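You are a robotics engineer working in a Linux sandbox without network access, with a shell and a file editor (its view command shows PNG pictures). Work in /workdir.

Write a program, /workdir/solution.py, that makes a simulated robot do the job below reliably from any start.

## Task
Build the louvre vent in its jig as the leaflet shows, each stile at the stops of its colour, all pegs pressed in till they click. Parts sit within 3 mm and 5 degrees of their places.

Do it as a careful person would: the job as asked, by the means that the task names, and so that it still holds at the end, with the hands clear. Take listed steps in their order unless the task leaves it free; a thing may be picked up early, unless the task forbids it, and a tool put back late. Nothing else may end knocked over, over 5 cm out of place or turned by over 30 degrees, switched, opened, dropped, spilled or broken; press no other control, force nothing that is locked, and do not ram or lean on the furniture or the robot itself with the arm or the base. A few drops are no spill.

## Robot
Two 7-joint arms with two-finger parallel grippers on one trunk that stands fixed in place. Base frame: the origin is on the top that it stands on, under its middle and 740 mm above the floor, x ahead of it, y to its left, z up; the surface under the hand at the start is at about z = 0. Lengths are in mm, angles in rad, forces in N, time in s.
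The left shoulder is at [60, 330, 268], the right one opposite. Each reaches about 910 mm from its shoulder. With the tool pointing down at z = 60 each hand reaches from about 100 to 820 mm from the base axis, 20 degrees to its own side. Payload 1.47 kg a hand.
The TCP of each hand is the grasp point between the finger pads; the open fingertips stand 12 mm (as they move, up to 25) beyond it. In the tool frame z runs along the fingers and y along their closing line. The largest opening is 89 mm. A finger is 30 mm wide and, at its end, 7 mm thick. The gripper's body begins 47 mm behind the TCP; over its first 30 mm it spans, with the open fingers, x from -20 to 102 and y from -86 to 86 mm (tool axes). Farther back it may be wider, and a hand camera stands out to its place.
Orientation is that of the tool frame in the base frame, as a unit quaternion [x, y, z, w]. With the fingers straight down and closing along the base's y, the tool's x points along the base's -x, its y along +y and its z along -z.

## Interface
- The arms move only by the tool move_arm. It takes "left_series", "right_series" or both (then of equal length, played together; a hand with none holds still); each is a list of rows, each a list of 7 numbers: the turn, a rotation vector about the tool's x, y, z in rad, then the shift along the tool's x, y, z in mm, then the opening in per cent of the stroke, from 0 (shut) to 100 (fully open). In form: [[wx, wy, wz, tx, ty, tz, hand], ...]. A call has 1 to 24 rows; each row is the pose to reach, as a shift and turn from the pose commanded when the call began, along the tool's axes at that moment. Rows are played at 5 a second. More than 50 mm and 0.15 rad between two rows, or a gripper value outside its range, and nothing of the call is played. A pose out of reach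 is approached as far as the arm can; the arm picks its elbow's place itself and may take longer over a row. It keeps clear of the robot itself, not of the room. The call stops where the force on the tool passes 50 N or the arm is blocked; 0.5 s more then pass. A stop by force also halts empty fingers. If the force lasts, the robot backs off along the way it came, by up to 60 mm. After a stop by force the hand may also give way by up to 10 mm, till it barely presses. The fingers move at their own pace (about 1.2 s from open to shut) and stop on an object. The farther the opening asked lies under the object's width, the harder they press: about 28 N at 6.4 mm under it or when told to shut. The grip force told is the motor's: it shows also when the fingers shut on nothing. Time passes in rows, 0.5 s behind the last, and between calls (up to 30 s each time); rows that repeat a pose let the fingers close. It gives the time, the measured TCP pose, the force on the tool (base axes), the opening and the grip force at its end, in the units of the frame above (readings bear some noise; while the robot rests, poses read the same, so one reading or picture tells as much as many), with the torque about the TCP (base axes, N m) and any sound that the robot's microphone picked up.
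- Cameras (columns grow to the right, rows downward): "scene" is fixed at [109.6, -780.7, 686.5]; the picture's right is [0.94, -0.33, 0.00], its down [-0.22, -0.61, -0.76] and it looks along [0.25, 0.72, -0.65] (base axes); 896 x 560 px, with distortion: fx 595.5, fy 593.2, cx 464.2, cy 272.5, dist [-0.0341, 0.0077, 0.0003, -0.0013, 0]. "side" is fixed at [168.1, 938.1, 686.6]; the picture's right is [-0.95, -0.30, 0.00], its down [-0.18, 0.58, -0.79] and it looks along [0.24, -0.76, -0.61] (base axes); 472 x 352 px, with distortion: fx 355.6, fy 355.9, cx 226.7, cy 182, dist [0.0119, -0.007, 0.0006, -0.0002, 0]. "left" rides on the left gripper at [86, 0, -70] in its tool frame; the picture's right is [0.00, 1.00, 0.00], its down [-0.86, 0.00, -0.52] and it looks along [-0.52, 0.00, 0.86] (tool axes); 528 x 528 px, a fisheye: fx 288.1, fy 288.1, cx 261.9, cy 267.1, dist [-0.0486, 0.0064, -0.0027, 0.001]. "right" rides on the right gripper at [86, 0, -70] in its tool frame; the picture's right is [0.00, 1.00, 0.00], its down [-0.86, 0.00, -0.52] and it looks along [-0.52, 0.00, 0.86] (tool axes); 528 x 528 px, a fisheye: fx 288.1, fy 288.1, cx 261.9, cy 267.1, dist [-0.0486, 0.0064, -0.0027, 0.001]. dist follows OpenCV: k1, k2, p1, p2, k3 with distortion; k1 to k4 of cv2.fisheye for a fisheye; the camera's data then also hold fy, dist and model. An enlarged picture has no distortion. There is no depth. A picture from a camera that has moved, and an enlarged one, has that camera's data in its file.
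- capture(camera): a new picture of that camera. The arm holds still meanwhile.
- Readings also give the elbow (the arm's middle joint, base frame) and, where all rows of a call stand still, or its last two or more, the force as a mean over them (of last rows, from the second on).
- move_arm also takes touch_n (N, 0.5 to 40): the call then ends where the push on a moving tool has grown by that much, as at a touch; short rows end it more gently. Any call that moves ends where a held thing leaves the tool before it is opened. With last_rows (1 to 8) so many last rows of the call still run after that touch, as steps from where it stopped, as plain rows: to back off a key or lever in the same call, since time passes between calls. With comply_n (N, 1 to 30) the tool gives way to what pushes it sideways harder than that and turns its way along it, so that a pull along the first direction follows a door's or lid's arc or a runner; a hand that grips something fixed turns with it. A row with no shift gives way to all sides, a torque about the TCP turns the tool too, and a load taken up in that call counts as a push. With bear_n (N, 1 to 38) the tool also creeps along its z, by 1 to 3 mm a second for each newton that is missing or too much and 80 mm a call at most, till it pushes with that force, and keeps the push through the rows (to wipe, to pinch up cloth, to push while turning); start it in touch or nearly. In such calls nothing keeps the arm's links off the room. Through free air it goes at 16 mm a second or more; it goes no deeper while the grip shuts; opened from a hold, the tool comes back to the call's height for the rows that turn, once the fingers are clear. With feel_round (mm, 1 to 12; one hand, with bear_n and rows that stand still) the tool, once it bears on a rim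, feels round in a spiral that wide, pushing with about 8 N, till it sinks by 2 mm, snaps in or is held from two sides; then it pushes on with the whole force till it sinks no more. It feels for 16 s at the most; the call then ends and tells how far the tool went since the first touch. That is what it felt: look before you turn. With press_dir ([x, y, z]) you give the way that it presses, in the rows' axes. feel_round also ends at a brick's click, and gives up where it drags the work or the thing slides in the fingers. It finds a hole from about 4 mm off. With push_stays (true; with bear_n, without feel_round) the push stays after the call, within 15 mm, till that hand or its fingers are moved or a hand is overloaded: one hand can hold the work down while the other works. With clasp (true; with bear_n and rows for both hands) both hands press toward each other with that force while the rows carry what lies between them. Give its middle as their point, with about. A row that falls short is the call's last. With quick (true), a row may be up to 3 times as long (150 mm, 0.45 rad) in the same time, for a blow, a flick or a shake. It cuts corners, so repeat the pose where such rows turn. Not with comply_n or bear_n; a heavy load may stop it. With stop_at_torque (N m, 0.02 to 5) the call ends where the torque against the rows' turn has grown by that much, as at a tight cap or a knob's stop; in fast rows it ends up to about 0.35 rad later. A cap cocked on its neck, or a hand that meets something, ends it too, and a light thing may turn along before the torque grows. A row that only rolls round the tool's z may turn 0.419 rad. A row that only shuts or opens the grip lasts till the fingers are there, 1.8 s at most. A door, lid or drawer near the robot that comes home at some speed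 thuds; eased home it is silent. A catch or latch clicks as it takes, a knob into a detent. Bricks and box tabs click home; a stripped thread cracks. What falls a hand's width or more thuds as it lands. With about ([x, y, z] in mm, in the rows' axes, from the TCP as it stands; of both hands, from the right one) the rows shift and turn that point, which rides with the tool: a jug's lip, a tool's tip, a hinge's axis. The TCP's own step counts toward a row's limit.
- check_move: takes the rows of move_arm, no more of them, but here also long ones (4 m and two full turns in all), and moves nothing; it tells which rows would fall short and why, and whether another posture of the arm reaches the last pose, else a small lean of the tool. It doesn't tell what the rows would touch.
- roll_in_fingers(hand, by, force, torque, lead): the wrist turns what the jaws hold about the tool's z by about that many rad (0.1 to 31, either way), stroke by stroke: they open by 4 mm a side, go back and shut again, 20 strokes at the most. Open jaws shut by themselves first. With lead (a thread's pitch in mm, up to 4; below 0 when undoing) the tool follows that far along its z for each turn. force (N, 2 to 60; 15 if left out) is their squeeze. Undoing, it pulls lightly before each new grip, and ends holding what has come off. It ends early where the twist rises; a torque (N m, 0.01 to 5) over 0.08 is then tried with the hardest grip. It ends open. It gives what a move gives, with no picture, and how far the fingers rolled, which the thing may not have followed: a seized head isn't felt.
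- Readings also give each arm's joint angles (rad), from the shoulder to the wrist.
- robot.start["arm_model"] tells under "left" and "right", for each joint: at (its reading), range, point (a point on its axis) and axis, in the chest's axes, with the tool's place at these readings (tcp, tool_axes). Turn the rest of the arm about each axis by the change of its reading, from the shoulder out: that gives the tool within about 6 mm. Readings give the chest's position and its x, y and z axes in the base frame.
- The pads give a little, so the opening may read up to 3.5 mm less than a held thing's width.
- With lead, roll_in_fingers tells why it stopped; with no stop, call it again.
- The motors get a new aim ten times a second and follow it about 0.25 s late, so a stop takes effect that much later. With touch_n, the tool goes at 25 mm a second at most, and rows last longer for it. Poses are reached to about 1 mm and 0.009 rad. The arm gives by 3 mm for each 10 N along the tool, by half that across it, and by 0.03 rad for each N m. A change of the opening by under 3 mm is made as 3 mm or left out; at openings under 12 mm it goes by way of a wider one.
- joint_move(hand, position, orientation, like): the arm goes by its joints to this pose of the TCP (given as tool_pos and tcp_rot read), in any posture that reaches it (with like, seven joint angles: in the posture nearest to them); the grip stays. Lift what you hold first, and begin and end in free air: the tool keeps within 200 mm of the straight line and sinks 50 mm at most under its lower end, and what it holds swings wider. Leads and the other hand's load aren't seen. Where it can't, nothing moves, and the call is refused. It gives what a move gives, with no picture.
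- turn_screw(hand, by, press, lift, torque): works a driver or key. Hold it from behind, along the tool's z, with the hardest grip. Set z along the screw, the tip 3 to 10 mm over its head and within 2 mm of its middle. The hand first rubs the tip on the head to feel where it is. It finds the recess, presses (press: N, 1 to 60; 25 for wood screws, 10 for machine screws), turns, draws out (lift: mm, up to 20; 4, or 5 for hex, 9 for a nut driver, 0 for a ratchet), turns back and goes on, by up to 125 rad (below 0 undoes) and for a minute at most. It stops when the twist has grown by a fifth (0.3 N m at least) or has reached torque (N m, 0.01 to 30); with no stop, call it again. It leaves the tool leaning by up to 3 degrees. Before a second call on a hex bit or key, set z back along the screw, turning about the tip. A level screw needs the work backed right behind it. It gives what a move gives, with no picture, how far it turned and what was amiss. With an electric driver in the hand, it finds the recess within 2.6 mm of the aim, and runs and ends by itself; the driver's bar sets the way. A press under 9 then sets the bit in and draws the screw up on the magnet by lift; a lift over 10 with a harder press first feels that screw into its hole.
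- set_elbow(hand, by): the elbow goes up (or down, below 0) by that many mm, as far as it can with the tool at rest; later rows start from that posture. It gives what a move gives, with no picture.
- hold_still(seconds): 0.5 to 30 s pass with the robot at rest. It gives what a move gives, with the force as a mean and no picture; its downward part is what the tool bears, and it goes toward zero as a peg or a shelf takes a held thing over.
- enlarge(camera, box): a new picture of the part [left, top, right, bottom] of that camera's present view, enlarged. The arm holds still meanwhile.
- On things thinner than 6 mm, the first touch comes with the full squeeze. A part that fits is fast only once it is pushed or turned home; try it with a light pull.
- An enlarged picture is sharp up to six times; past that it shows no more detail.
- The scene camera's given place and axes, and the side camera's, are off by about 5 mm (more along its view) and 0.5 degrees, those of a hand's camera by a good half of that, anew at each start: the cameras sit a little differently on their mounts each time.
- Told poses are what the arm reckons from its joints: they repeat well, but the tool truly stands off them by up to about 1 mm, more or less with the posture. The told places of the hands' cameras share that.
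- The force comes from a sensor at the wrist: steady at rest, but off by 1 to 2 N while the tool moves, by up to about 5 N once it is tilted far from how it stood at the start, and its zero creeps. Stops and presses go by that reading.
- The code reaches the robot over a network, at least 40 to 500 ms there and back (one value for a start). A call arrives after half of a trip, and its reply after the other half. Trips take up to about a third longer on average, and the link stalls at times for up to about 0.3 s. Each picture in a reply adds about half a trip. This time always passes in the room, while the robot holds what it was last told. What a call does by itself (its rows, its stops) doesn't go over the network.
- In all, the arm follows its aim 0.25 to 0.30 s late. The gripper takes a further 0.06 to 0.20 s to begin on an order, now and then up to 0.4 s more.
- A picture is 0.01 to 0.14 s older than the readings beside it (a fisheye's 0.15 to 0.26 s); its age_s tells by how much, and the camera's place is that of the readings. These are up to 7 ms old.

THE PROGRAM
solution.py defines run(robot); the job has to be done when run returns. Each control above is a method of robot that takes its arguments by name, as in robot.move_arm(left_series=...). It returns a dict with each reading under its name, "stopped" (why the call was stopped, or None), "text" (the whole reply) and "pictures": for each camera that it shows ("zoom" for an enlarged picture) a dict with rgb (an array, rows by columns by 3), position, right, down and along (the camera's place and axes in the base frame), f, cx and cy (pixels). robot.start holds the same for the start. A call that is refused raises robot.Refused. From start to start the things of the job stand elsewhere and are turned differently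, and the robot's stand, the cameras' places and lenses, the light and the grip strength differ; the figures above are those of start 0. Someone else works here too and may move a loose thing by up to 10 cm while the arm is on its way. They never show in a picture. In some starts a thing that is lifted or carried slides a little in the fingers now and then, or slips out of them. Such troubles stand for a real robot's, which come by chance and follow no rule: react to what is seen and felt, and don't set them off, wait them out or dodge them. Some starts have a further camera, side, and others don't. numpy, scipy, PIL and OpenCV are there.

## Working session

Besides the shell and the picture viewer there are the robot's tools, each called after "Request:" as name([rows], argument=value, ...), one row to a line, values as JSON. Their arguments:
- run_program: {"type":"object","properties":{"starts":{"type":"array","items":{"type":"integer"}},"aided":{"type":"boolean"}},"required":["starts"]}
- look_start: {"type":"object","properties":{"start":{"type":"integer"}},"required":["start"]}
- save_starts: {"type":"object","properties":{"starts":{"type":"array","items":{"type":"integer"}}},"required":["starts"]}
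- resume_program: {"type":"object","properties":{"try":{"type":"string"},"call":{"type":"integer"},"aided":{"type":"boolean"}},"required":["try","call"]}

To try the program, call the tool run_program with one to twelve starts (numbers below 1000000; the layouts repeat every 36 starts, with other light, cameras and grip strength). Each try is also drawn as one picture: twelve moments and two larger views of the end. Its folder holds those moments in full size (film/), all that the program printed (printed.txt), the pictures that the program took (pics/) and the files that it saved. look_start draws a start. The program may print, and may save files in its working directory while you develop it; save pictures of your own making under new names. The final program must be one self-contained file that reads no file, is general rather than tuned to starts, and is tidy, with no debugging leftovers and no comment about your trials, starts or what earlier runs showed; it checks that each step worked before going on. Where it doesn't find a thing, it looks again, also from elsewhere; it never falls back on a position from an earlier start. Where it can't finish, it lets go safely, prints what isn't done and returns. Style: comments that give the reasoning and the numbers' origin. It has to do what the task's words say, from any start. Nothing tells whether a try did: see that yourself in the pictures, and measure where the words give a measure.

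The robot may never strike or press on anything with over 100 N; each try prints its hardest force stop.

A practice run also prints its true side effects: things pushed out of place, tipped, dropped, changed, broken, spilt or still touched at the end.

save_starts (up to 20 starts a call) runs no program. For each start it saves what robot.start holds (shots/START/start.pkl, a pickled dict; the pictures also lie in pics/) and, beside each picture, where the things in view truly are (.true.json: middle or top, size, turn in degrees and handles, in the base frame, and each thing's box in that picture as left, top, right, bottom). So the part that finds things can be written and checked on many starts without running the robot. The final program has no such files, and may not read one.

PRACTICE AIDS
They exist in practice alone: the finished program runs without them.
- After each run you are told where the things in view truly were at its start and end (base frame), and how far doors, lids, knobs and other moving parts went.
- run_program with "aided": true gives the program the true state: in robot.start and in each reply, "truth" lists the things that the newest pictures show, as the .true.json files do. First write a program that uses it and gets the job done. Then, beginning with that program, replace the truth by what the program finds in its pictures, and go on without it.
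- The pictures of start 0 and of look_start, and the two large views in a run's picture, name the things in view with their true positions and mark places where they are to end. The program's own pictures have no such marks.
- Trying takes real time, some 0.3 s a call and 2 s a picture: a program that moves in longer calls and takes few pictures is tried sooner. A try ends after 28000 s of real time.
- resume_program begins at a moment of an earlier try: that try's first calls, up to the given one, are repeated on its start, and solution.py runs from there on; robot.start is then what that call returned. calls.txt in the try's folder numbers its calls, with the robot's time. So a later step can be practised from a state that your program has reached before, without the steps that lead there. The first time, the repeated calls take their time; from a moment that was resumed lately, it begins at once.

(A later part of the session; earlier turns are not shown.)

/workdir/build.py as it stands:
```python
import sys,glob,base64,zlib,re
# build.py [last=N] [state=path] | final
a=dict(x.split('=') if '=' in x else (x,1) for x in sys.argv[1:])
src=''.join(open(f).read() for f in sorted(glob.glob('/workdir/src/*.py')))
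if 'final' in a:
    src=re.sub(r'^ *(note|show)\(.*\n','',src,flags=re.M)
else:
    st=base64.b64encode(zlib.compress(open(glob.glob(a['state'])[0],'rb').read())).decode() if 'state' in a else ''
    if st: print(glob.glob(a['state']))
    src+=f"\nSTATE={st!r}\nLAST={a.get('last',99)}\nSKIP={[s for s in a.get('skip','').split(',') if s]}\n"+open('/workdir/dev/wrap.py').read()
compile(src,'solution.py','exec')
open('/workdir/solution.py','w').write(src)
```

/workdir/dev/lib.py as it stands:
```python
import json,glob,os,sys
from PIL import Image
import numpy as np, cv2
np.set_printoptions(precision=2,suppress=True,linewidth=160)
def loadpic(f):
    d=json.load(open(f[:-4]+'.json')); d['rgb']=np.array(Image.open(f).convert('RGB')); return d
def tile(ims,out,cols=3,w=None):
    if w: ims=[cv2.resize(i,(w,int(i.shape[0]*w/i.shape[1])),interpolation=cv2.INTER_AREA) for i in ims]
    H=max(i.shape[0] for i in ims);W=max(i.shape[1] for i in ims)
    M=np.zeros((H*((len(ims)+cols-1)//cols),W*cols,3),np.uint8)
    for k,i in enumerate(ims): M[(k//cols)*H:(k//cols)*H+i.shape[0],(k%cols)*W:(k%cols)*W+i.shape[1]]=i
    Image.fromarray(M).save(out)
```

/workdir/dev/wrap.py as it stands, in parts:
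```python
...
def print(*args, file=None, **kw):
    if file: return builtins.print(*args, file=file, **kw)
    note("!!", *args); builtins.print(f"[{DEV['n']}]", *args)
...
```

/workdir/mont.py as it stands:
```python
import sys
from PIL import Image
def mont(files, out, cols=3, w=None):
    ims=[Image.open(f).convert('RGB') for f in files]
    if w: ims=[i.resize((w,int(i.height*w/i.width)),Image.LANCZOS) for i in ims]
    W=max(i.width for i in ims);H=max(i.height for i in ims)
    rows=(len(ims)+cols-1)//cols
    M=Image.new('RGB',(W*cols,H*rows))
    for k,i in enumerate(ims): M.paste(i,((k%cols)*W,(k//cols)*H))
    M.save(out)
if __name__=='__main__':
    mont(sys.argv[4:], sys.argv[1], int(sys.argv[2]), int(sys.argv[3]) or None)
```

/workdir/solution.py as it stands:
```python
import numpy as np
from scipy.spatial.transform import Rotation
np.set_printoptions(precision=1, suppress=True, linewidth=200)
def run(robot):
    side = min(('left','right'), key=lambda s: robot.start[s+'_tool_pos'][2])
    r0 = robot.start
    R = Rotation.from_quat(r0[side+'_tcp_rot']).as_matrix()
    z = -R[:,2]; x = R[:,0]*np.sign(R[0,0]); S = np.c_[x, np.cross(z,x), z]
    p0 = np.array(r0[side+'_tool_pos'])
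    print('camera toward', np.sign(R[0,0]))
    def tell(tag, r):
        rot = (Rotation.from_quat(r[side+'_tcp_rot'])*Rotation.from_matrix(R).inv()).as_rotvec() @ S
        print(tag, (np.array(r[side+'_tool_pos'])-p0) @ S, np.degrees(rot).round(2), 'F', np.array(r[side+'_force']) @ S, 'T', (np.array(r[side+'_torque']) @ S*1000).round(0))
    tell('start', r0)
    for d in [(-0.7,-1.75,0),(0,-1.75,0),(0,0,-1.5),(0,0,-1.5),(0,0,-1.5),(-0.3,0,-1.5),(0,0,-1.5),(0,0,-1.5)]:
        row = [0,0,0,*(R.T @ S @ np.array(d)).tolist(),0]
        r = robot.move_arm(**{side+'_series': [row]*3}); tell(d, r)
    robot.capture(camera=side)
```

```bash
cd /workdir; python3 build.py; awk '/===== 23/{f=1} f' runs/018_start0/notes.txt | grep -v -e "cand " -e "fallen " -e "sight " -e "holder " | cut -c1-170 | head -120
```

```text
[454] ===== 23 button peg 798s
[456] take <[-102.    -0.2 -148.1] [-23.5  -0.1  22.5]> (np.float64(16.0), np.float64(26.0), 2.2)
[459] confirm button peg left 0.62 <[ 0.1  0.7 -0. ] [-1.3 -1.2 -0.8]>
[459]       true-est take [ 1.5 -0.1 -0.3]
[461] confirm button peg left 0.67 <[-0.1 -0.4  0. ] [0.1 0.1 0.6]>
[461]       true-est take [ 0.9 -0.2 -0.4]
[475] take <[ -0.3 149.3   0.1] [-18.6  -0.1  42.9]> (np.float64(16.0), np.float64(26.0), 0.0)
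[479] confirm button peg right 0.70 <[-0.1  0.3  0.2] [0.4 1.9 0.6]>
[479]       true-est take [ 0.2 -0.5  0.9]
[481] confirm button peg right 0.68 <[-0.1  0.6 -0. ] [-0.4 -0.5  0.3]>
[481]       true-est take [ 0.5 -0.   0.6]
[486] held 0.63 <[-0.6 -0.4 -0. ] [1.1 0.8 0.2]>
[486]       true-est held [ 2.4  1.1 -0.1]
[488] in 12.43 <[ 0.  -0.2 -0.1] [-0.4  0.1 -1. ]> [ 0.8 -0.3 -0.1]
[492] held 0.70 <[ 0.1  0.2 -0. ] [-0.6  0.  -0.6]>
[492]       true-est held [2.1 1.5 0.9]
[494] in 12.96 <[-0.   0.  -0.1] [  0.2  -0.2 -13.8]> [ 0.2  0.3 -0.5]
[497]       true-est freed [-0.7  0.3 -1.2]
[497] ===== 24 button peg 903s
[502] take <[102.1  -0.2 148.1] [-23.5   0.1  22.5]> (np.float64(16.0), np.float64(26.0), 2.2)
[505] confirm button peg left 0.64 <[-0.2  0.6 -0. ] [-1.4 -0.8  0.3]>
[507] confirm button peg left 0.73 <[-0.1  0.   0. ] [ 0.9  0.6 -1.1]>
[510] !! button peg: the button peg was not gripped
[515] confirm button peg left 0.68 <[-0.5 -0.8  0. ] [ 0.2 -0.1  0. ]>
[515]       true-est take [ 0.3 -0.8 -1.4]
[516] confirm button peg left 0.60 <[-0.5 -0.5  0. ] [-0.3  0.5  0.3]>
[517] close [190.23 220.47   7.99] 0.64
[519] take <[ -86.9   -0.  -157.6] [-22.1  -0.   18. ]> (np.float64(16.0), np.float64(21.0), 3.2)
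[522] confirm button peg left 0.59 <[ 0.5 -0.8  0. ] [2.4 0.6 0. ]>
[524] confirm button peg left 0.61 <[-0.5  0.7 -0. ] [-2.4 -0.4 -0.3]>
[528] !! button peg: the button peg slipped out of the fingers
[537] close [  -1.13 -281.42    5.67] 0.81
[539] take <[  0.1 148.7  -0. ] [-18.8   0.   42.8]> (np.float64(16.0), np.float64(26.0), 0.0)
[543] confirm button peg right 0.71 <[-0.  -0.4 -0. ] [-0.2  1.7  1.2]>
[545] confirm button peg right 0.69 <[-0.1  0.5 -0. ] [-0.6 -0.4  0.3]>
[551] held 0.79 <[ 0.  0. -0.] [-1.4  0.5 -0.1]>
[553] in 11.70 <[-0.1  0.1 -0.2] [  0.3   0.1 -11.5]> [0.1 0.2 1.6]
[556] ===== 25 button peg 1001s
[564] take <[ -0.3 149.    0.1] [-18.7  -0.1  42.8]> (np.float64(16.0), np.float64(26.0), 0.0)
[569] confirm button peg left 0.68 <[ 0.2  0.3 -0. ] [1.3 0.8 0.2]>
[571] confirm button peg left 0.68 <[0.  0.6 0. ] [-0.8 -0.2  0.4]>
[576] held 0.76 <[-0.5 -0.5 -0. ] [ 0.6  0.9 -1. ]>
[578] in 12.06 <[-0.1 -0.1 -0. ] [ -0.5   0.1 -12.7]> [-0.2  0.7  0.4]
[581] ===== 26 button peg 1059s
[583] take <[  0.1 149.7  -0. ] [-18.5   0.   43. ]> (np.float64(16.0), np.float64(26.0), 0.0)
[587] confirm button peg left 0.68 <[ 0.3  0.9 -0. ] [1.8 1.  0.3]>
[587]       true-est take [ 1.2 -1.5  0.5]
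[589] confirm button peg left 0.64 <[0.  0.6 0. ] [-0.4 -0.3  0.3]>
[589]       true-est take [ 0.8 -1.7  0.3]
[595] held 0.68 <[-0.8 -0.  -0. ] [-0.3  1.1 -1. ]>
[595]       true-est held [-0.4 -1.3 -2.1]
[597] in 12.72 <[-0.1  0.1 -0.2] [  0.1   0.2 -12.9]> [-0.2  1.3  0.7]
[600] ===== 27 button peg 1115s
[606] touch <[0.  0.  0.1] [  0.8  -0.1 -10.1]> [-0.1  0.7  0.5]
[607] press <[-0.3  0.1  0.1] [ 2.  -1.   0.2]> [-0.3  0.8 18.6] 1
[608] ===== 28 button peg 1144s
[614] touch <[-0.  -0.1  0.1] [  0.5  -0.9 -14.4]> [0.  0.8 1.5]
[615] press <[0.2 0.4 0.2] [  2.   -2.6 -13.8]> [ 0.   0.5 21.3] 0
[616] press <[0.5 0.6 0.3] [  3.1  -3.7 -13.2]> [-0.1  2.1 38. ] 0
[617] !! button peg: the button peg did not click
[623] take <[155.9  90.   -0. ] [ 0.   0.  52.4]> (np.float64(16.0), np.float64(26.0), 0)
[626] confirm button peg right 0.27 <[-0.5  1.1  0. ] [ 1.2  0.2 -0.8]>
[626] !! button peg: the button peg is not where it was seen
[631] close [-49.67 183.33   6.69] 0.34
[632] close [-109.56  165.09    6.55] 0.28
[633] close [-49.68 183.25   6.95] 0.35
[634] close [-74.8  175.41   7.51] 0.25
[650] take <[-173.9   46.6    0. ] [ 0.  -0.  52.4]> (np.float64(16.0), np.float64(26.0), 0)
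[653] confirm button peg right 0.61 <[ 0.4  0.1 -4.5] [0.4 0.8 1.4]>
[655] confirm button peg right 0.58 <[-0.4  0.2  0.4] [-0.1  0.1  0. ]>
[660] held 0.55 <[-1.3  0.  -0. ] [-0.6 -0.4 -0.5]>
[662] in 15.00 <[-0.2 -0.4 -0.2] [ 0.9 -0.4 -2. ]> [0.7 0.2 0.7]
[666] held 0.56 <[ 0.4  0.4 -0. ] [-0.5  0.7 -0.5]>
[668] in 15.00 <[ 0.3  0.1 -0.2] [ 0.3 -0.  -3.3]> [0.6 0.2 0.3]
[669] felt <[-0.2 -0.8 -0. ] [ -2.5  -2.2 -26.5]> [0.9 0.5 0.5]
[675] take <[-173.9   46.6    0. ] [ 0.  -0.  52.4]> (np.float64(16.0), np.float64(26.0), 0)
[678] confirm button peg right 0.65 <[2.1 0.7 0.1] [-1.4  0.2 -6. ]>
[680] confirm button peg right 0.63 <[-0.  -0.7 -0. ] [-0.3  0.7 -0.7]>
[682] eased <[ 0.2  0.3 -0.8] [-0.4  1.3  4.6]> [0.3 0.7 1. ] 1
[684] ===== 29 button peg 1412s
[692] touch <[-0.   0.1  0.2] [ -0.1   0.7 -10.2]> [0.1 0.9 0.1]
[693] press <[-0.1  0.1  0.1] [-0.2  1.4  0.2]> [-3.6  3.3 22.1] 1
[694] ===== 30 button peg 1444s
[699] touch <[-0.3  0.1 -0.1] [-0.2 -0.6  3.5]> [-0.1  1.   0.4]
[700] !! button peg: the button peg is not in its hole
[705] close [ 144.54 -132.48    6.68] 0.67
[705]       true-est close [-0.1  0.   0.2]
[710] take <[-120.    -0.4 -133.8] [-19.4  -0.1  39.6]> (np.float64(16.0), np.float64(26.0), 2.7)
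[713] confirm button peg right 0.73 <[-0.   0.7 -0. ] [ 0.6  0.6 -1.5]>
[713]       true-est take [1.9 0.7 2.1]
[715] confirm button peg right 0.72 <[-0.1 -0.9  0. ] [-0.1 -0.1  0.3]>
[715]       true-est take [1.8 0.9 1.7]
[724] take <[ -0.6 149.7   0.2] [-18.5  -0.1  43. ]> (np.float64(16.0), np.float64(26.0), 0.0)
[729] confirm button peg right 0.72 <[-0.5  0.7  0.8] [0.6 0.1 0.9]>
[729]       true-est take [ 1.2 -0.2  1.1]
[731] confirm button peg right 0.74 <[-0.1  0.5 -0. ] [-0.4 -0.  -0. ]>
[731]       true-est take [ 1.3 -0.2  0.8]
[736] held 0.77 <[ 0.8 -0.2  0. ] [-0.6 -0.3  0.7]>
[736]       true-est held [-0.1  0.9  0.1]
[738] in 12.41 <[ 0.  -0.2  0.1] [ -0.1   0.3 -12.4]> [-0.4 -0.1  1.5]
[746] touch <[-0.2 -0.2  0.3] [ 0.1 -0.   3. ]> [0.5 0.  0.6]
[747] !! button peg: the button peg is not in its hole
[752] close [  41.46 -294.65    5.1 ] 0.83
[752]       true-est close [1.8 2.9 2.9]
[754] take <[138.1  -0.5 115. ] [-17.1   0.1  34.5]> (np.float64(16.0), np.float64(26.0), 0.0)
[757] confirm button peg right 0.72 <[-1.  0. -0.] [-0.8  1.8 -0.3]>
[757]       true-est take [2.4 0.8 2.2]
[759] confirm button peg right 0.58 <[-0.4 -0.1  0. ] [-0.5 -0.4  0.3]>
[759]       true-est take [2.2 1.1 1.7]
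[768] take <[  0.6 149.2  -0.2] [-18.6   0.1  42.9]> (np.float64(16.0), np.float64(26.0), 0.0)
[773] confirm button peg right 0.73 <[-0.   0.3 -0.4] [1.  0.2 1. ]>
[773]       true-est take [ 1.2 -1.2  1.4]
[775] confirm button peg right 0.67 <[0.1 0.5 0. ] [-0.7 -0.2  0.7]>
[775]       true-est take [ 0.9 -0.6  0.8]
[781] held 0.70 <[-0.5 -0.6 -0. ] [0.6 2.3 0.7]>
[781]       true-est held [ 3.  -0.   0.6]
[783] in 11.41 <[ 0.1 -0.4  0.1] [  0.7  -0.  -11.5]> [1.1 1.6 1.1]
[786]       true-est freed [ 2.4 -1.4 -0.5]
[791] touch <[-0.1 -0.  -0. ] [  0.1  -0.3 -14.9]> [0.6 0.  1.2]
[792] press <[ 1.   0.6 -0. ] [  0.8  -4.2 -14.1]> [-0.9  0.3 23.3] 0
```

```bash
cd /workdir; awk '/===== 23/{f=1} f' runs/018_start2/notes.txt | grep -v -e "cand " -e "fallen " -e "sight " -e "holder " | cut -c1-170 | head -80; cat dev/off.py dev/fake.py dev/t1.py
```

```text
[434] ===== 23 button peg 916s
[436] take <[-61.4  98.6 -89. ] [-22.6  12.4  23.3]> (np.float64(38.4), np.float64(43.4), 5.7)
[439] confirm button peg left 0.69 <[-0.2  0.9  0.8] [-2.5  1.2  0.5]>
[441] !! button peg: the button peg did not come between the fingers
[446] confirm button peg left 0.66 <[ 0.1 -0.3 -0. ] [-0.7  1.2  0.1]>
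[447] confirm button peg left 0.36 <[2.4 0.2 0. ] [0.1 1.4 0.9]>
[447]       true-est take [0.5 0.8 1.8]
[448] close [ 17.77 275.87   5.74] 0.69
[448]       true-est close [ 1.3 -0.5  0.5]
[449] close [ 32.8  163.46   6.05] 0.70
[451] take <[-60.8  98.1 -89.2] [-22.6  21.4  23.1]> (np.float64(38.4), np.float64(43.4), 6.825)
[454] confirm button peg left 0.68 <[0.4 0.1 0. ] [-0.4  0.  -0. ]>
[456] confirm button peg left 0.65 <[-0.5  1.1  0. ] [ 0.5  0.  -0.3]>
[459] !! button peg: the button peg was not gripped
[471] confirm button peg right 0.79 <[-0.   0.9 -0. ] [-0.9 -1.1 -0.5]>
[472] confirm button peg right 0.76 <[-0.1  0.3 -0. ] [ 0.9 -0.4 -1. ]>
[472]       true-est take [-1.2  1.   2.6]
[473] close [ 19.95 157.48   5.75] 0.81
[481] take <[-60.8  98.9 -89.5] [-22.4  21.7  23.3]> (np.float64(38.4), np.float64(48.4), 5.825)
[485] confirm button peg left 0.72 <[0.2 0.5 0. ] [-1.1  1.2  0. ]>
[487] confirm button peg left 0.69 <[-0.4  0.  -0. ] [ 0.1  0.  -0.1]>
[490] !! button peg: the button peg was not gripped
[495] confirm button peg left 0.69 <[-0.  -0.4 -0. ] [-0.8  0.6  0.1]>
[496] confirm button peg left 0.70 <[-0.  -0.2  0. ] [0.4 0.4 1.3]>
[496]       true-est take [ 1.3 -1.1  1.7]
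[497] close [  3.17 164.32   5.25] 0.77
[501] take <[76.7 76.4 64.1] [-18.2   9.1  22.4]> (np.float64(38.4), np.float64(48.4), 3.625)
[506] confirm button peg right 0.75 <[ 1.3 -0.2 -0.8] [-1.2  0.2  1.3]>
[508] confirm button peg right 0.82 <[-0.2 -0.4  0. ] [ 0.1  0.2 -0. ]>
[517] take <[  0.3 148.7  -0.1] [-18.8   0.1  42.8]> (np.float64(16.0), np.float64(26.0), 0.0)
[519] !! button peg: the right hand was stopped on its way: stopped in row 15 (right hand): the arm was blocked (forearm on something outside); the commanded pose is now 
[526] take <[-138.1   -0.2 -115.3] [-22.3  -0.1   4. ]> (np.float64(6.6), np.float64(16.6), 2)
[532] confirm button peg right 0.74 <[0.  0.2 0. ] [ 2.1 -0.2 -1. ]>
[534] confirm button peg right 0.65 <[ 0.1 -0.7  0. ] [-0.9  0.   1. ]>
[544] take <[ -0.2 149.    0. ] [-18.7  -0.   42.8]> (np.float64(16.0), np.float64(21.0), 1.0)
[546] !! button peg: the right hand was stopped on its way: stopped in row 20 (right hand): the arm was blocked (forearm on something outside); the commanded pose is now 
[551] take <[ -0.2 149.9   0.1] [-18.4  -0.   43.1]> (np.float64(16.0), np.float64(26.0), 0.0)
[556] confirm button peg left 0.71 <[ 0.3  0.8 -0. ] [-1.1  0.  -0.9]>
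[556]       true-est take [ 1.4 -0.   1. ]
[558] confirm button peg left 0.68 <[-0.1  0.4 -0. ] [-0.7 -0.2  0.4]>
[558]       true-est take [ 1.3 -0.2  0.4]
[563] held 0.65 <[-1.   0.2  0. ] [0.7 0.3 0.4]>
[563]       true-est held [0.9 0.7 0.1]
[565] in 11.69 <[-0.2 -0.2 -0.2] [  0.    0.2 -11.5]> [ 0.2 -1.2  0.7]
[568] ===== 24 button peg 1201s
[573] take <[ -0.2 149.    0. ] [-18.7  -0.   42.8]> (np.float64(16.0), np.float64(26.0), 0.0)
[575] !! button peg: the right hand was stopped on its way: stopped in row 12 (right hand): the arm was blocked (forearm on something outside); the commanded pose is now 
[577] take <[ -0.2 149.    0. ] [-18.7  -0.   42.8]> (np.float64(16.0), np.float64(21.0), 1.0)
[579] !! button peg: the right hand was stopped on its way: stopped in row 4 (right hand): the arm was blocked (forearm on something outside); the commanded pose is now t
[586] take <[ -0.2 141.5   0.1] [-20.  -0.  41.]> (np.float64(16.0), np.float64(26.0), 0.52)
[590] confirm button peg right 0.72 <[ 5.  -0.1 -0.9] [ 0.3 -0.5  1.2]>
[592] confirm button peg right 0.70 <[-0.   0.4 -0. ] [-0.5 -0.2 -0. ]>
[597] held 0.62 <[-0.1  2.   0. ] [ 0.5  1.9 -2.4]>
[599] in 13.09 <[ 0.3  0.  -0.3] [ -0.5   0.8 -12.9]> [ 0.  -0.9  1.8]
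[602] ===== 25 button peg 1264s
[606] take <[  0.4 117.   -0.3] [-19.1   0.1  42.2]> (np.float64(16.0), np.float64(26.0), 1.2)
[609] confirm button peg left 0.69 <[ 0.2  0.2 -0.8] [-0.5 -0.4  0.9]>
[609]       true-est take [ 1.   0.7 -1. ]
[611] confirm button peg left 0.59 <[-0.1  0.1 -0. ] [-1.2  0.1 -0.4]>
[611]       true-est take [ 0.5  0.6 -2.1]
[621] take <[  0.6 148.5  -0.2] [-18.8   0.1  42.7]> (np.float64(16.0), np.float64(26.0), 0.0)
[625] confirm button peg left 0.73 <[ 0.  -0.4 -0.6] [2.  1.5 0.1]>
[625]       true-est take [0.8 1.5 0.1]
[627] confirm button peg left 0.70 <[-0.   0.4 -0. ] [-0.7 -0.   0.6]>
[627]       true-est take [ 1.2  1.3 -0.5]
[632] held 0.70 <[ 1.4 -0.4  0. ] [-0.1  2.   0.1]>
[632]       true-est held [ 1.5 -0.7 -0.5]
[634] in 11.18 <[-0.2  0.1 -0.1] [  0.2  -0.2 -10.5]> [ 0.5 -1.   0.1]
[637]       true-est freed [-0.8  2.2 -2.9]
[637] ===== 26 button peg 1361s
[643] take <[  0.3 148.7  -0.1] [-18.8   0.1  42.8]> (np.float64(16.0), np.float64(26.0), 0.0)
[647] confirm button peg right 0.72 <[ 0.3 -0.2 -0.2] [1.2 2.4 1.2]>
[649] confirm button peg right 0.73 <[0.  0.5 0. ] [-0.7 -0.1  0.1]>
[655] held 0.70 <[-1.7 -0.1 -0. ] [-2.3 -0.4 -1.8]>
[657] in 14.46 <[-0.2 -0.1 -0.1] [ -0.1  -0.  -15.3]> [0.7 0.4 1.1]
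[660] ===== 27 button peg 1442s
[665] touch <[-0.1 -0.1  0.1] [-0.2  0.7  3.6]> [0.3 0.  0.8]
[666] !! button peg: the button peg is not in its hole
[671] close [-181.14 -176.15    8.11] 0.37
[672] close [-50.71 176.27   5.91] 0.31
# offline helpers: load the sources, views with a run's calibration
import sys; sys.path.insert(0,'/workdir/dev')
from lib import *
import pickle
def note(*a): print(*a)
def show(*a): pass
for _f in sorted(glob.glob('/workdir/src/*.py')): exec(compile(open(_f).read(),_f,'exec'))
CAM=pose((86,0,-70),np.array([[0,1,0],[-0.8558,0,-0.5173],[-0.5173,0,0.8558]]).T)
def state(run,k='*'): return pickle.load(open(sorted(glob.glob(f'/workdir/runs/{run}/state{k}*.pkl') or glob.glob(f'/workdir/runs/{run}*/state{k}*.pkl'))[-1],'rb'))
def picfile(run,n):
    d=sorted(glob.glob(f'/workdir/runs/{run}*'))[0]
    if not os.path.exists(d+'/log.txt'): return glob.glob(f'{d}/pics/{n:03d}_*.png')[0]
    ns=[int(l.split()[0]) for l in open(d+'/log.txt') if l.split()[1] in ('capture','enlarge')]
    fs=sorted(glob.glob(d+'/pics/*.png'),key=lambda f:int(os.path.basename(f).split('_')[0]))
    return fs[len(fs)-len(ns):][ns.index(n)]
def getview(run,n,arm,gap=88.8):
    f=picfile(run,n)
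    v=View(loadpic(f),inv(arm['origin']),arm['mount'],[],arm['tint'])
    v.tool=inv(arm['origin'])@v.told@inv(CAM); v.blockers=[(v.tool@m,h+1) for m,h in hand_boxes(gap)[:8]]
    return v
def overlay(view,items,s=2,others=()):
    im=cv2.resize(view.rgb.astype(np.uint8),None,fx=s,fy=s,interpolation=cv2.INTER_CUBIC)
    for shape,place in items:
        _,px,*_=drawn_edges(view,shape,place,others)
        for u in px: cv2.circle(im,tuple(np.round(((u+0.5)*s-0.5)*16).astype(int)),14,(0,255,0),-1,cv2.LINE_AA,4)
    return im
import re
SH={s.name:s for s in list(globals().values()) if isinstance(s,Shape)}
def p6(t):
    v=np.array([float(x) for x in re.findall(r'-?\d+\.?\d*(?:e-?\d+)?',t)][:6]); v[:3]=np.radians(v[:3]); return from_six(v)
def f6(m): a=to_six(m); return f"<{np.degrees(a[:3]).round(1)} {a[3:].round(1)}>"
def events(run):
    d=sorted(glob.glob(f'/workdir/runs/{run}*'))[0]; st=state(run); arms={a['side']:a for a in st['arms']}
    for l in open(d+'/notes.txt'):
        m=re.match(r'\[(\d+)\] (\w+) (.*)',l)
        if not m: continue
        n,kind,rest=int(m[1]),m[2],m[3]
        if kind=='take': grip=p6(rest); wd=[float(x) for x in re.findall(r'\d+\.?\d*',rest[rest.index('>'):].replace('float64',''))]
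        if kind=='confirm':
            m=re.match(r'(.*) (left|right) ',rest); shape,side=SH[m[1]],m[2]
        if kind in('confirm','held'): yield n,kind,shape,arms[side],grip,wd,rest
from off import *
def fakejob(run,k='*'):
    st=state(run,k)
    class R:
        start=dict(st['start'], text='', pictures={s: dict(p, rgb=np.zeros((528, 528, 3), np.uint8) + 60) for s, p in zip(('right', 'left'), st['first'])})
    job=Job(R())
    job.back=st.get('back',385); job.arms=[a for a in job.both if a.side in st.get('working',('left','right'))]
    for arm,d in zip(job.both,st['arms']):
        vars(arm).update(d); arm.reaches=lambda poses:True
        if arm.side==st['active']: job.active=arm
    job.use=lambda arm:None
    for name,d in st['things']:
        t=Thing(SH[name],None); vars(t).update(d); job.things.append(t)
    return job
from fake import *
np.set_printoptions(precision=2,suppress=True,linewidth=200)
run='018_start9'; job=fakejob(run,'04'); st=state(run,'04')
job.things=[t for t in job.things if t.shape is not RED_STILE]
side=[l.split("'")[3] for l in open(f'/workdir/runs/{run}/log.txt') if l.startswith('101 ')][0]
arm=[a for a in st['arms'] if a['side']==side][0]
v=getview(run,101,arm)
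print(v.eye)
for level in (0,12,24):
    plan=Plan(v,(-40,-60),260,level+40,2.0)
    for g in itertools.islice(plan.search(RED_STILE,shift(z=level),0.04),2):
        t=Thing(RED_STILE,g); t.views=[v]
        p,s=job.measure(v,t,6.0); print(level,f6(g),f6(p),s,plan.looks_like(RED_STILE,p))
true=flat(-38,-28,12,np.radians(-72))
cv2.imwrite('/tmp/a.png',np.hstack([overlay(v,[(RED_STILE,true)],1.5),cv2.resize(Plan(v,(-40,-60),200,52,1.0).rgb,(792,792))])[...,::-1].astype(np.uint8))
```

```bash
cd /workdir; ls runs/018_start0/*freed* runs/018_start2/*freed*; python3 mont.py /tmp/m.png 4 400 $(ls runs/018_start0/o0{497,556,581,600,741,786}_freed.jpg runs/018_start2/o0{568,602,637,660}_freed.jpg runs/018_start0/o0{595,736}_held.jpg)
```

```text
runs/018_start0/o0304_freed.jpg
runs/018_start0/o0322_freed.jpg
runs/018_start0/o0339_freed.jpg
runs/018_start0/o0356_freed.jpg
runs/018_start0/o0497_freed.jpg
runs/018_start0/o0556_freed.jpg
runs/018_start0/o0581_freed.jpg
runs/018_start0/o0600_freed.jpg
runs/018_start0/o0673_freed.jpg
runs/018_start0/o0741_freed.jpg
runs/018_start0/o0786_freed.jpg
runs/018_start0/o0867_freed.jpg
runs/018_start2/o0310_freed.jpg
runs/018_start2/o0327_freed.jpg
runs/018_start2/o0344_freed.jpg
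runs/018_start2/o0361_freed.jpg
runs/018_start2/o0568_freed.jpg
runs/018_start2/o0602_freed.jpg
runs/018_start2/o0637_freed.jpg
runs/018_start2/o0660_freed.jpg
```

View /tmp/m.png

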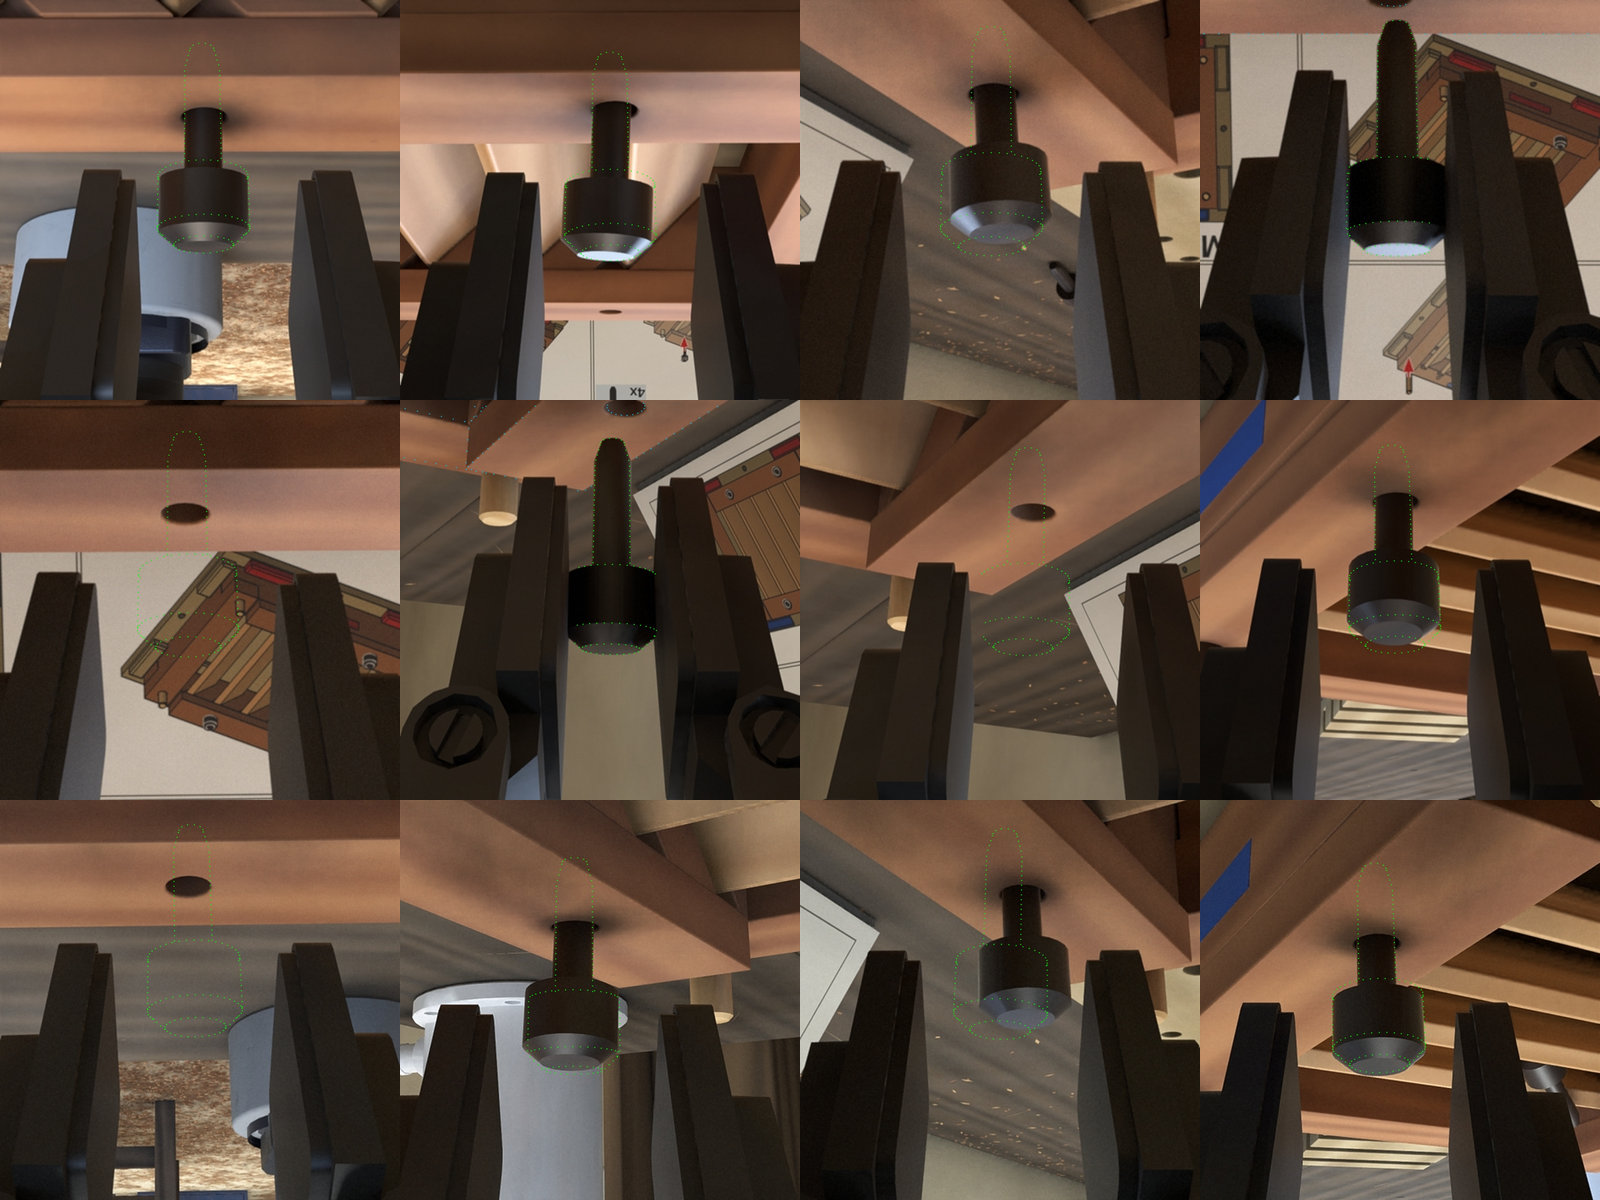

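```bash
cd /workdir; awk '($1>=486&&$1<=496)||($1>=551&&$1<=555)||($1>=576&&$1<=580)||($1>=595&&$1<=599)||($1>=736&&$1<=740)||($1>=781&&$1<=785)' runs/018_start0/log.txt | sed -E 's/\[[^]]*\] (None|stopped)/\1/' | cut -c1-260; grep -E "^\[(486|492|551|576|595|736|781)\]" runs/018_start0/notes.txt | cut -c1-140
```

```text
486 enlarge None {'camera': 'right', 'box': [195, 269, 331, 405]} 1.5s
487 move_arm right {'right_series': 1} 6.5s 672.3 [293.7 -39.4 110.8] [ 0.8  0.  -0.8] 16.0 None {'stops so far': '1, the hardest at 50 N'}
488 move_arm right {'right_series': 6, 'touch_n': 5} 5.5s 673.6 [294.1 -39.3 107.1] [ 0.8 -0.3 -0.1] 15.5 stopped in row 3 (right hand): the force on the tool changed by as much as was asked; the commanded pose now lies on the row's line, as far along as the t
489 move_arm right {'right_series': 3} 4.7s 674.9 [293.7 -39.4 128.3] [ 0.9  0.2 -0.8] 15.5 None {'stops so far': '1, the hardest at 50 N'}
490 check_move right {'right_series': 1} 0.2s every row is in reach
491 move_arm right {'right_series': 2} 3.5s 676.2 [292.1 -38.1 114. ] [ 0.8  0.1 -0.6] 15.5 None {'stops so far': '1, the hardest at 50 N'}
492 enlarge None {'camera': 'right', 'box': [199, 270, 334, 406]} 1.2s
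493 move_arm right {'right_series': 1} 4.8s 677.6 [293.2 -39.3 110.8] [ 0.9  0.1 -0.7] 15.5 None {'stops so far': '1, the hardest at 50 N'}
494 move_arm right {'right_series': 6, 'touch_n': 5} 7.5s 679.5 [293.  -39.5  94.1] [ 0.2  0.3 -0.5] 15.5 None {'stops so far': '1, the hardest at 50 N'}
495 move_arm right {'right_series': 1} 4.7s 680.8 [293.  -39.5  94.2] [ 0.8  0.3 -0.6] 22.8 None {'left_mean force': [0.01, 0.62, 0.48], 'right_mean force': [0.68, 0.06, -0.68], 'stops so far': '1, the hardest at 50 N'}
496 move_arm right {'right_series': 3} 0.9s 682.1 [306.1 -39.3 116.3] [ 0.8  0.2 -0.6] 22.8 None {'stops so far': '1, the hardest at 50 N'}
551 enlarge None {'camera': 'right', 'box': [195, 270, 331, 406]} 0.7s
552 move_arm right {'right_series': 1} 1.2s 770.0 [252.4  69.6 109.4] [-0.1  0.2  1.7] 16.0 None {'stops so far': '1, the hardest at 50 N'}
553 move_arm right {'right_series': 5, 'touch_n': 5} 5.6s 771.7 [253.   69.6  95. ] [0.1 0.2 1.6] 16.0 None {'stops so far': '1, the hardest at 50 N'}
554 move_arm right {'right_series': 1} 3.8s 773.0 [252.9  69.7  94.9] [-0.1  0.2  1.5] 22.5 None {'left_mean force': [-0.14, 0.74, 0.25], 'right_mean force': [-0.16, 0.26, 1.51], 'stops so far': '1, the hardest at 50 N'}
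555 move_arm right {'right_series': 3} 1.0s 774.2 [239.   69.5 116.2] [ 0.  -0.1  1.5] 22.5 None {'stops so far': '1, the hardest at 50 N'}
576 enlarge None {'camera': 'left', 'box': [192, 268, 329, 405]} 1.5s
577 move_arm left {'left_series': 1} 6.0s 813.2 [446.   53.7 109.7] [-0.1  0.5  0.5] 15.5 None {'hardest press of base, trunk or arm so far': '97 N', 'stops so far': '2, the hardest at 50 N'}
578 move_arm left {'left_series': 5, 'touch_n': 5} 7.8s 814.9 [445.9  53.4  94.3] [-0.2  0.7  0.4] 15.5 None {'hardest press of base, trunk or arm so far': '97 N', 'stops so far': '2, the hardest at 50 N'}
579 move_arm left {'left_series': 1} 3.9s 816.2 [445.8  53.4  94.4] [-0.1  0.8  0.4] 22.8 None {'left_mean force': [-0.22, 0.8, 0.37], 'right_mean force': [0.52, 0.2, 0.2], 'hardest press of base, trunk or arm so far': '97 N', 'stops so far': '2, the hardest a
580 move_arm left {'left_series': 3} 0.8s 817.6 [439.2  42.5 115.9] [0.2 0.7 0.3] 22.8 None {'hardest press of base, trunk or arm so far': '97 N', 'stops so far': '2, the hardest at 50 N'}
595 enlarge None {'camera': 'left', 'box': [192, 267, 329, 404]} 1.3s
596 move_arm left {'left_series': 1} 6.9s 843.8 [435.9 -39.3 111.5] [-0.2  0.6  0.7] 15.5 None {'hardest press of base, trunk or arm so far': '97 N', 'stops so far': '2, the hardest at 50 N'}
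597 move_arm left {'left_series': 6, 'touch_n': 5} 8.7s 845.7 [436.3 -38.7  96. ] [-0.2  1.3  0.7] 15.5 None {'hardest press of base, trunk or arm so far': '97 N', 'stops so far': '2, the hardest at 50 N'}
598 move_arm left {'left_series': 1} 5.2s 847.0 [436.3 -38.9  96.2] [0.1 1.3 0.7] 22.8 None {'left_mean force': [-0.13, 1.32, 0.73], 'right_mean force': [0.26, 0.01, 0.1], 'hardest press of base, trunk or arm so far': '97 N', 'stops so far': '2, the hardest at
599 move_arm left {'left_series': 3} 1.3s 848.2 [423.2 -38.9 117.4] [-0.7  1.2  0.4] 22.8 None {'hardest press of base, trunk or arm so far': '97 N', 'stops so far': '2, the hardest at 50 N'}
736 enlarge None {'camera': 'right', 'box': [195, 268, 331, 404]} 1.4s
737 move_arm right {'right_series': 1} 5.9s 1048.0 [447.8 -22.  108.6] [-0.1  0.2  0.4] 16.0 None {'hardest press of base, trunk or arm so far': '97 N', 'stops so far': '2, the hardest at 50 N'}
738 move_arm right {'right_series': 6, 'touch_n': 5} 9.3s 1049.9 [447.7 -22.2  93.6] [-0.4 -0.1  1.5] 16.0 None {'hardest press of base, trunk or arm so far': '97 N', 'stops so far': '2, the hardest at 50 N'}
739 move_arm right {'right_series': 1} 8.0s 1051.2 [447.6 -22.1  93.6] [-0.1  0.2  0.7] 22.8 None {'left_mean force': [0.29, 0.62, 0.43], 'right_mean force': [-0.23, 0.14, 1.1], 'hardest press of base, trunk or arm so far': '97 N', 'stops so far': '2, the hard
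740 move_arm right {'right_series': 3} 4.1s 1052.4 [441.5 -10.9 114.3] [-0.3  0.3  0.5] 22.8 None {'hardest press of base, trunk or arm so far': '97 N', 'stops so far': '2, the hardest at 50 N'}
781 enlarge None {'camera': 'right', 'box': [195, 270, 331, 406]} 1.6s
782 move_arm right {'right_series': 1} 7.9s 1116.9 [464.9 -57.  109.7] [ 1.1 -0.5  0.4] 15.5 None {'hardest press of base, trunk or arm so far': '97 N', 'stops so far': '2, the hardest at 50 N'}
783 move_arm right {'right_series': 5, 'touch_n': 5} 12.7s 1118.6 [465.1 -56.6  95.3] [1.1 1.6 1.1] 15.5 None {'hardest press of base, trunk or arm so far': '97 N', 'stops so far': '2, the hardest at 50 N'}
784 move_arm right {'right_series': 1} 5.7s 1119.9 [465.  -57.7  96.1] [ 1.1 -0.5  0.2] 22.8 None {'left_mean force': [0.14, 0.41, 0.33], 'right_mean force': [1.11, 0.18, 0.35], 'hardest press of base, trunk or arm so far': '97 N', 'stops so far': '2, the hard
785 move_arm right {'right_series': 3} 0.9s 1121.2 [471.5 -68.1 117.4] [ 1.1 -0.3  0.5] 22.8 None {'hardest press of base, trunk or arm so far': '97 N', 'stops so far': '2, the hardest at 50 N'}
[486] held 0.63 <[-0.6 -0.4 -0. ] [1.1 0.8 0.2]>
[486] sight 0.65 <[0.  0.2 0.1] [ 0.7 -1.1  1.3]>
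[486] holder 0.75 <[0. 0. 0.] [-0.  -0.1  0.1]>
[486]       true-est held [ 2.4  1.1 -0.1]
[492] held 0.70 <[ 0.1  0.2 -0. ] [-0.6  0.  -0.6]>
[492] sight 0.61 <[0.  0.1 0.1] [ 0.7 -1.3  0.7]>
[492] holder 0.69 <[0. 0. 0.] [-0.1 -0.1  0. ]>
[492]       true-est held [2.1 1.5 0.9]
[551] held 0.79 <[ 0.  0. -0.] [-1.4  0.5 -0.1]>
[551] sight 0.56 <[ 0.1  0.1 -0.4] [-3.1  0.8  1.2]>
[551] holder 0.52 <[ 0.  -0.  -0.1] [-0.3  0.1 -0. ]>
[576] held 0.76 <[-0.5 -0.5 -0. ] [ 0.6  0.9 -1. ]>
[576] sight 0.79 <[ 0.2  0.1 -0.1] [-0.1  0.8 -0.1]>
[576] holder 0.88 <[-0.  0. -0.] [ 0. -0. -0.]>
[595] held 0.68 <[-0.8 -0.  -0. ] [-0.3  1.1 -1. ]>
[595] sight 0.78 <[0. 0. 0.] [0.7 0.7 0.8]>
[595] holder 0.83 <[-0.  0.  0.] [ 0.3  0.1 -0. ]>
[595]       true-est held [-0.4 -1.3 -2.1]
[736] held 0.77 <[ 0.8 -0.2  0. ] [-0.6 -0.3  0.7]>
[736] sight 0.54 <[-0.5  0.2  0.1] [ 2.4 -0.9 -0.3]>
[736] holder 0.64 <[ 0.   0.1 -0.2] [-0.8  0.7 -0.4]>
[736]       true-est held [-0.1  0.9  0.1]
[781] held 0.70 <[-0.5 -0.6 -0. ] [0.6 2.3 0.7]>
[781] sight 0.55 <[-0.1  0.3  0.3] [ 0.4 -0.9  1.4]>
[781] holder 0.90 <[-0.   0.  -0.1] [ 1.7  0.  -0. ]>
[781]       true-est held [ 3.  -0.   0.6]
```

```bash
cd /workdir; sed -n '594,600p' runs/018_start0/calls.txt | cut -c1-150; cat > solution.py <<'EOF'
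import numpy as np, cv2
from scipy.spatial.transform import Rotation
def run(robot):
    r=robot.start; R=Rotation.from_quat(r['left_tcp_rot']).as_matrix(); print(r['left_tool_pos'], r['left_force'])
    ims=[]
    def pic():
        ims.append(cv2.resize(robot.enlarge(camera='left',box=[202,257,322,377])['pictures']['zoom']['rgb'],(400,400)))
    pic()
    for k in range(7):
        d=R.T@np.array([0,0,-1.3])
        r=robot.move_arm(left_series=[[0,0,0,*d,0]]*3)
        print(k,r['left_tool_pos'],r['left_force'],r['left_torque'],r['left_finger_gap'],r['left_gripper_force'])
        pic()
    cv2.imwrite('steps.jpg',np.vstack([np.hstack(ims[:4]),np.hstack(ims[4:])])[...,::-1])
EOF
```

```text
594 842.1 s set_elbow
595 842.3 s enlarge
596 843.8 s move_arm
597 845.7 s move_arm
598 847.0 s move_arm
599 848.2 s move_arm
600 848.4 s enlarge
```

Request:
resume_program(try="018_start0", call=596)

```text
start 0: the program ran to its end; ended at 855 s after 15 calls; force stops 1, the hardest at 50 N; side effects: louvre button is still touched; picture: runs/022_start0/film.png
truly, at the start (base frame, mm): red-marked stile middle [383.0, -179.0, 20.0], turned -3.0 degrees; lapped rail middle [411.0, -323.0, 20.0], turned 90.0 degrees; cover bead middle [335.0, 402.0, 6.0], turned -4.0 degrees; blue-marked stile middle [339.0, -241.0, 20.0], turned 4.0 degrees; lapped rail middle [366.0, -413.0, 20.0], turned 77.0 degrees; cover bead middle [335.0, 534.0, 6.0], turned -151.0 degrees; louvre slat middle [242.0, 328.0, 30.0], turned 93.0 degrees; louvre slat middle [251.0, 300.0, 30.0], turned 93.0 degrees; louvre slat middle [261.0, 271.0, 30.0], turned 93.0 degrees; louvre slat middle [270.0, 242.0, 30.0], turned 93.0 degrees; louvre slat middle [279.0, 214.0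, 30.0], turned 93.0 degrees; corner peg middle [472.0, 331.0, 35.0], turned -90.0 degrees; button peg middle [597.0, 386.0, 6.0], turned -50.0 degrees; corner peg middle [472.0, 297.0, 35.0], turned -90.0 degrees; button peg middle [421.0, 280.0, 6.0], turned 124.0 degrees; corner peg middle [472.0, 263.0, 35.0], turned -90.0 degrees
truly, at the end (base frame, mm): red-marked stile middle [274.0, 15.0, 32.0], turned -90.0 degrees; lapped rail middle [365.0, -102.0, 32.0], turned 90.0 degrees; cover bead middle [272.0, 15.0, 58.0], turned -90.0 degrees; blue-marked stile middle [456.0, 15.0, 32.0], turned -90.0 degrees; lapped rail middle [365.0, 132.0, 32.0], turned 90.0 degrees; cover bead middle [455.0, 14.0, 58.0], turned 90.0 degrees; louvre slat middle [366.0, -57.0, 33.0], turned 90.0 degrees; louvre slat middle [366.0, -21.0, 33.0], turned 90.0 degrees; louvre slat middle [366.0, 15.0, 33.0], turned 90.0 degrees; louvre slat middle [365.0, 51.0, 33.0], turned 90.0 degrees; louvre slat middle [366.0, 87.0, 33.0], turned 90.0 degrees; corner peg middle [274.0, 132.0, 43.0], turned -121.0 degrees; button peg middle [454.0, -39.0, 77.0], turned -170.0 degrees; corner peg middle [456.0, 133.0, 43.0], turned -120.0 degrees; button peg middle [272.0, -39.0, 68.0], turned 7.0 degrees; corner peg middle [456.0, -102.0, 43.0], turned -123.0 degrees
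[436.1, -39.3, 111.6] [-0.2, 0.6, 0.7]
0 [435.7, -39.2, 110.4] [0.1, 0.8, 0.5] [-0.1, 0.07, -0.06] 15.5 28.0
1 [435.6, -39.3, 109.5] [-0.2, 1.1, 0.6] [-0.13, 0.03, -0.08] 15.5 28.0
2 [435.6, -39.5, 108.6] [0.0, 1.1, 0.5] [-0.13, 0.05, -0.08] 15.5 27.5
3 [435.8, -39.5, 106.3] [-0.1, 0.6, 0.7] [-0.06, 0.06, -0.05] 15.5 28.2
4 [435.7, -39.5, 105.1] [0.1, 1.0, 0.5] [-0.12, 0.07, -0.08] 15.5 28.3
5 [435.6, -39.4, 104.2] [0.1, 1.0, 0.5] [-0.11, 0.06, -0.07] 15.5 27.4
6 [435.7, -39.3, 103.2] [-0.3, 1.0, 0.5] [-0.11, 0.02, -0.07] 15.5 27.7
```

View /workdir/runs/022_start0/steps.jpg

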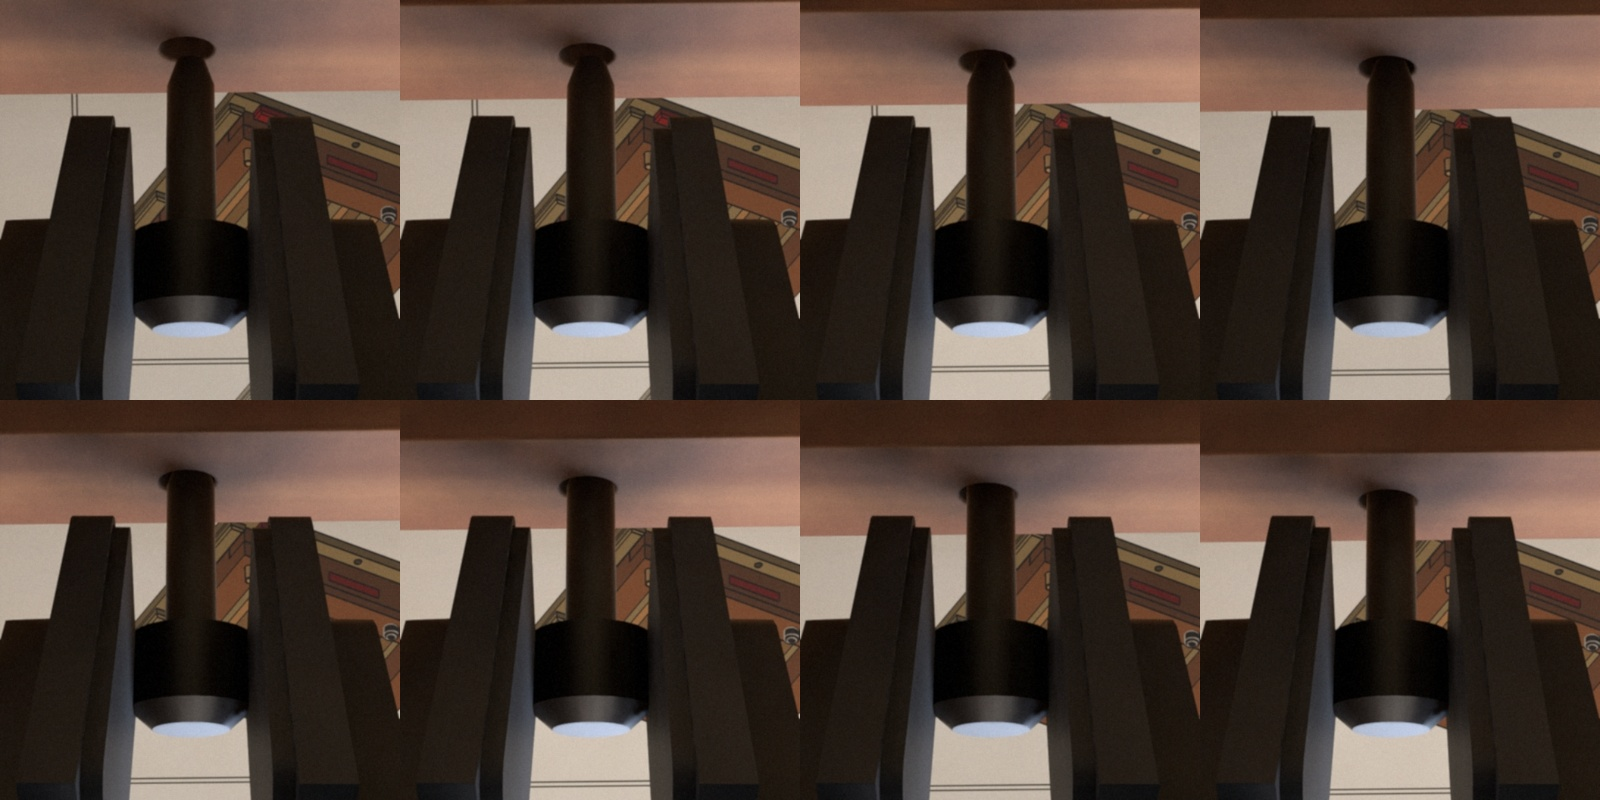

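```bash
cd /workdir; cat > solution.py <<'EOF'
import numpy as np, cv2
from scipy.spatial.transform import Rotation
def run(robot):
    r=robot.start; R=Rotation.from_quat(r['left_tcp_rot']).as_matrix(); print(r['left_tool_pos'], r['left_force'])
    ims=[]
    def pic():
        ims.append(cv2.resize(robot.enlarge(camera='left',box=[192,247,332,387])['pictures']['zoom']['rgb'],(400,400)))
    def mv(rows,**kw):
        r=robot.move_arm(left_series=rows,**kw)
        print(r['left_tool_pos'],r['left_force'],r['left_torque'],r['left_finger_gap'],r['left_gripper_force'],r.get('heard'))
        pic()
    d=R.T@np.array([0.3,0.4,-15.7])
    mv([[0,0,0,*(d*k/6),0] for k in range(1,7)],touch_n=5)
    mv([[0,0,0,0,0,0,22.5/88.8*100]])
    for k in range(6):
        mv([[0,0,0,0,0,-4,22.5/88.8*100]])
    cv2.imwrite('steps.jpg',np.vstack([np.hstack(ims[:4]),np.hstack(ims[4:])])[...,::-1])
EOF
```

```text
(no output)
```

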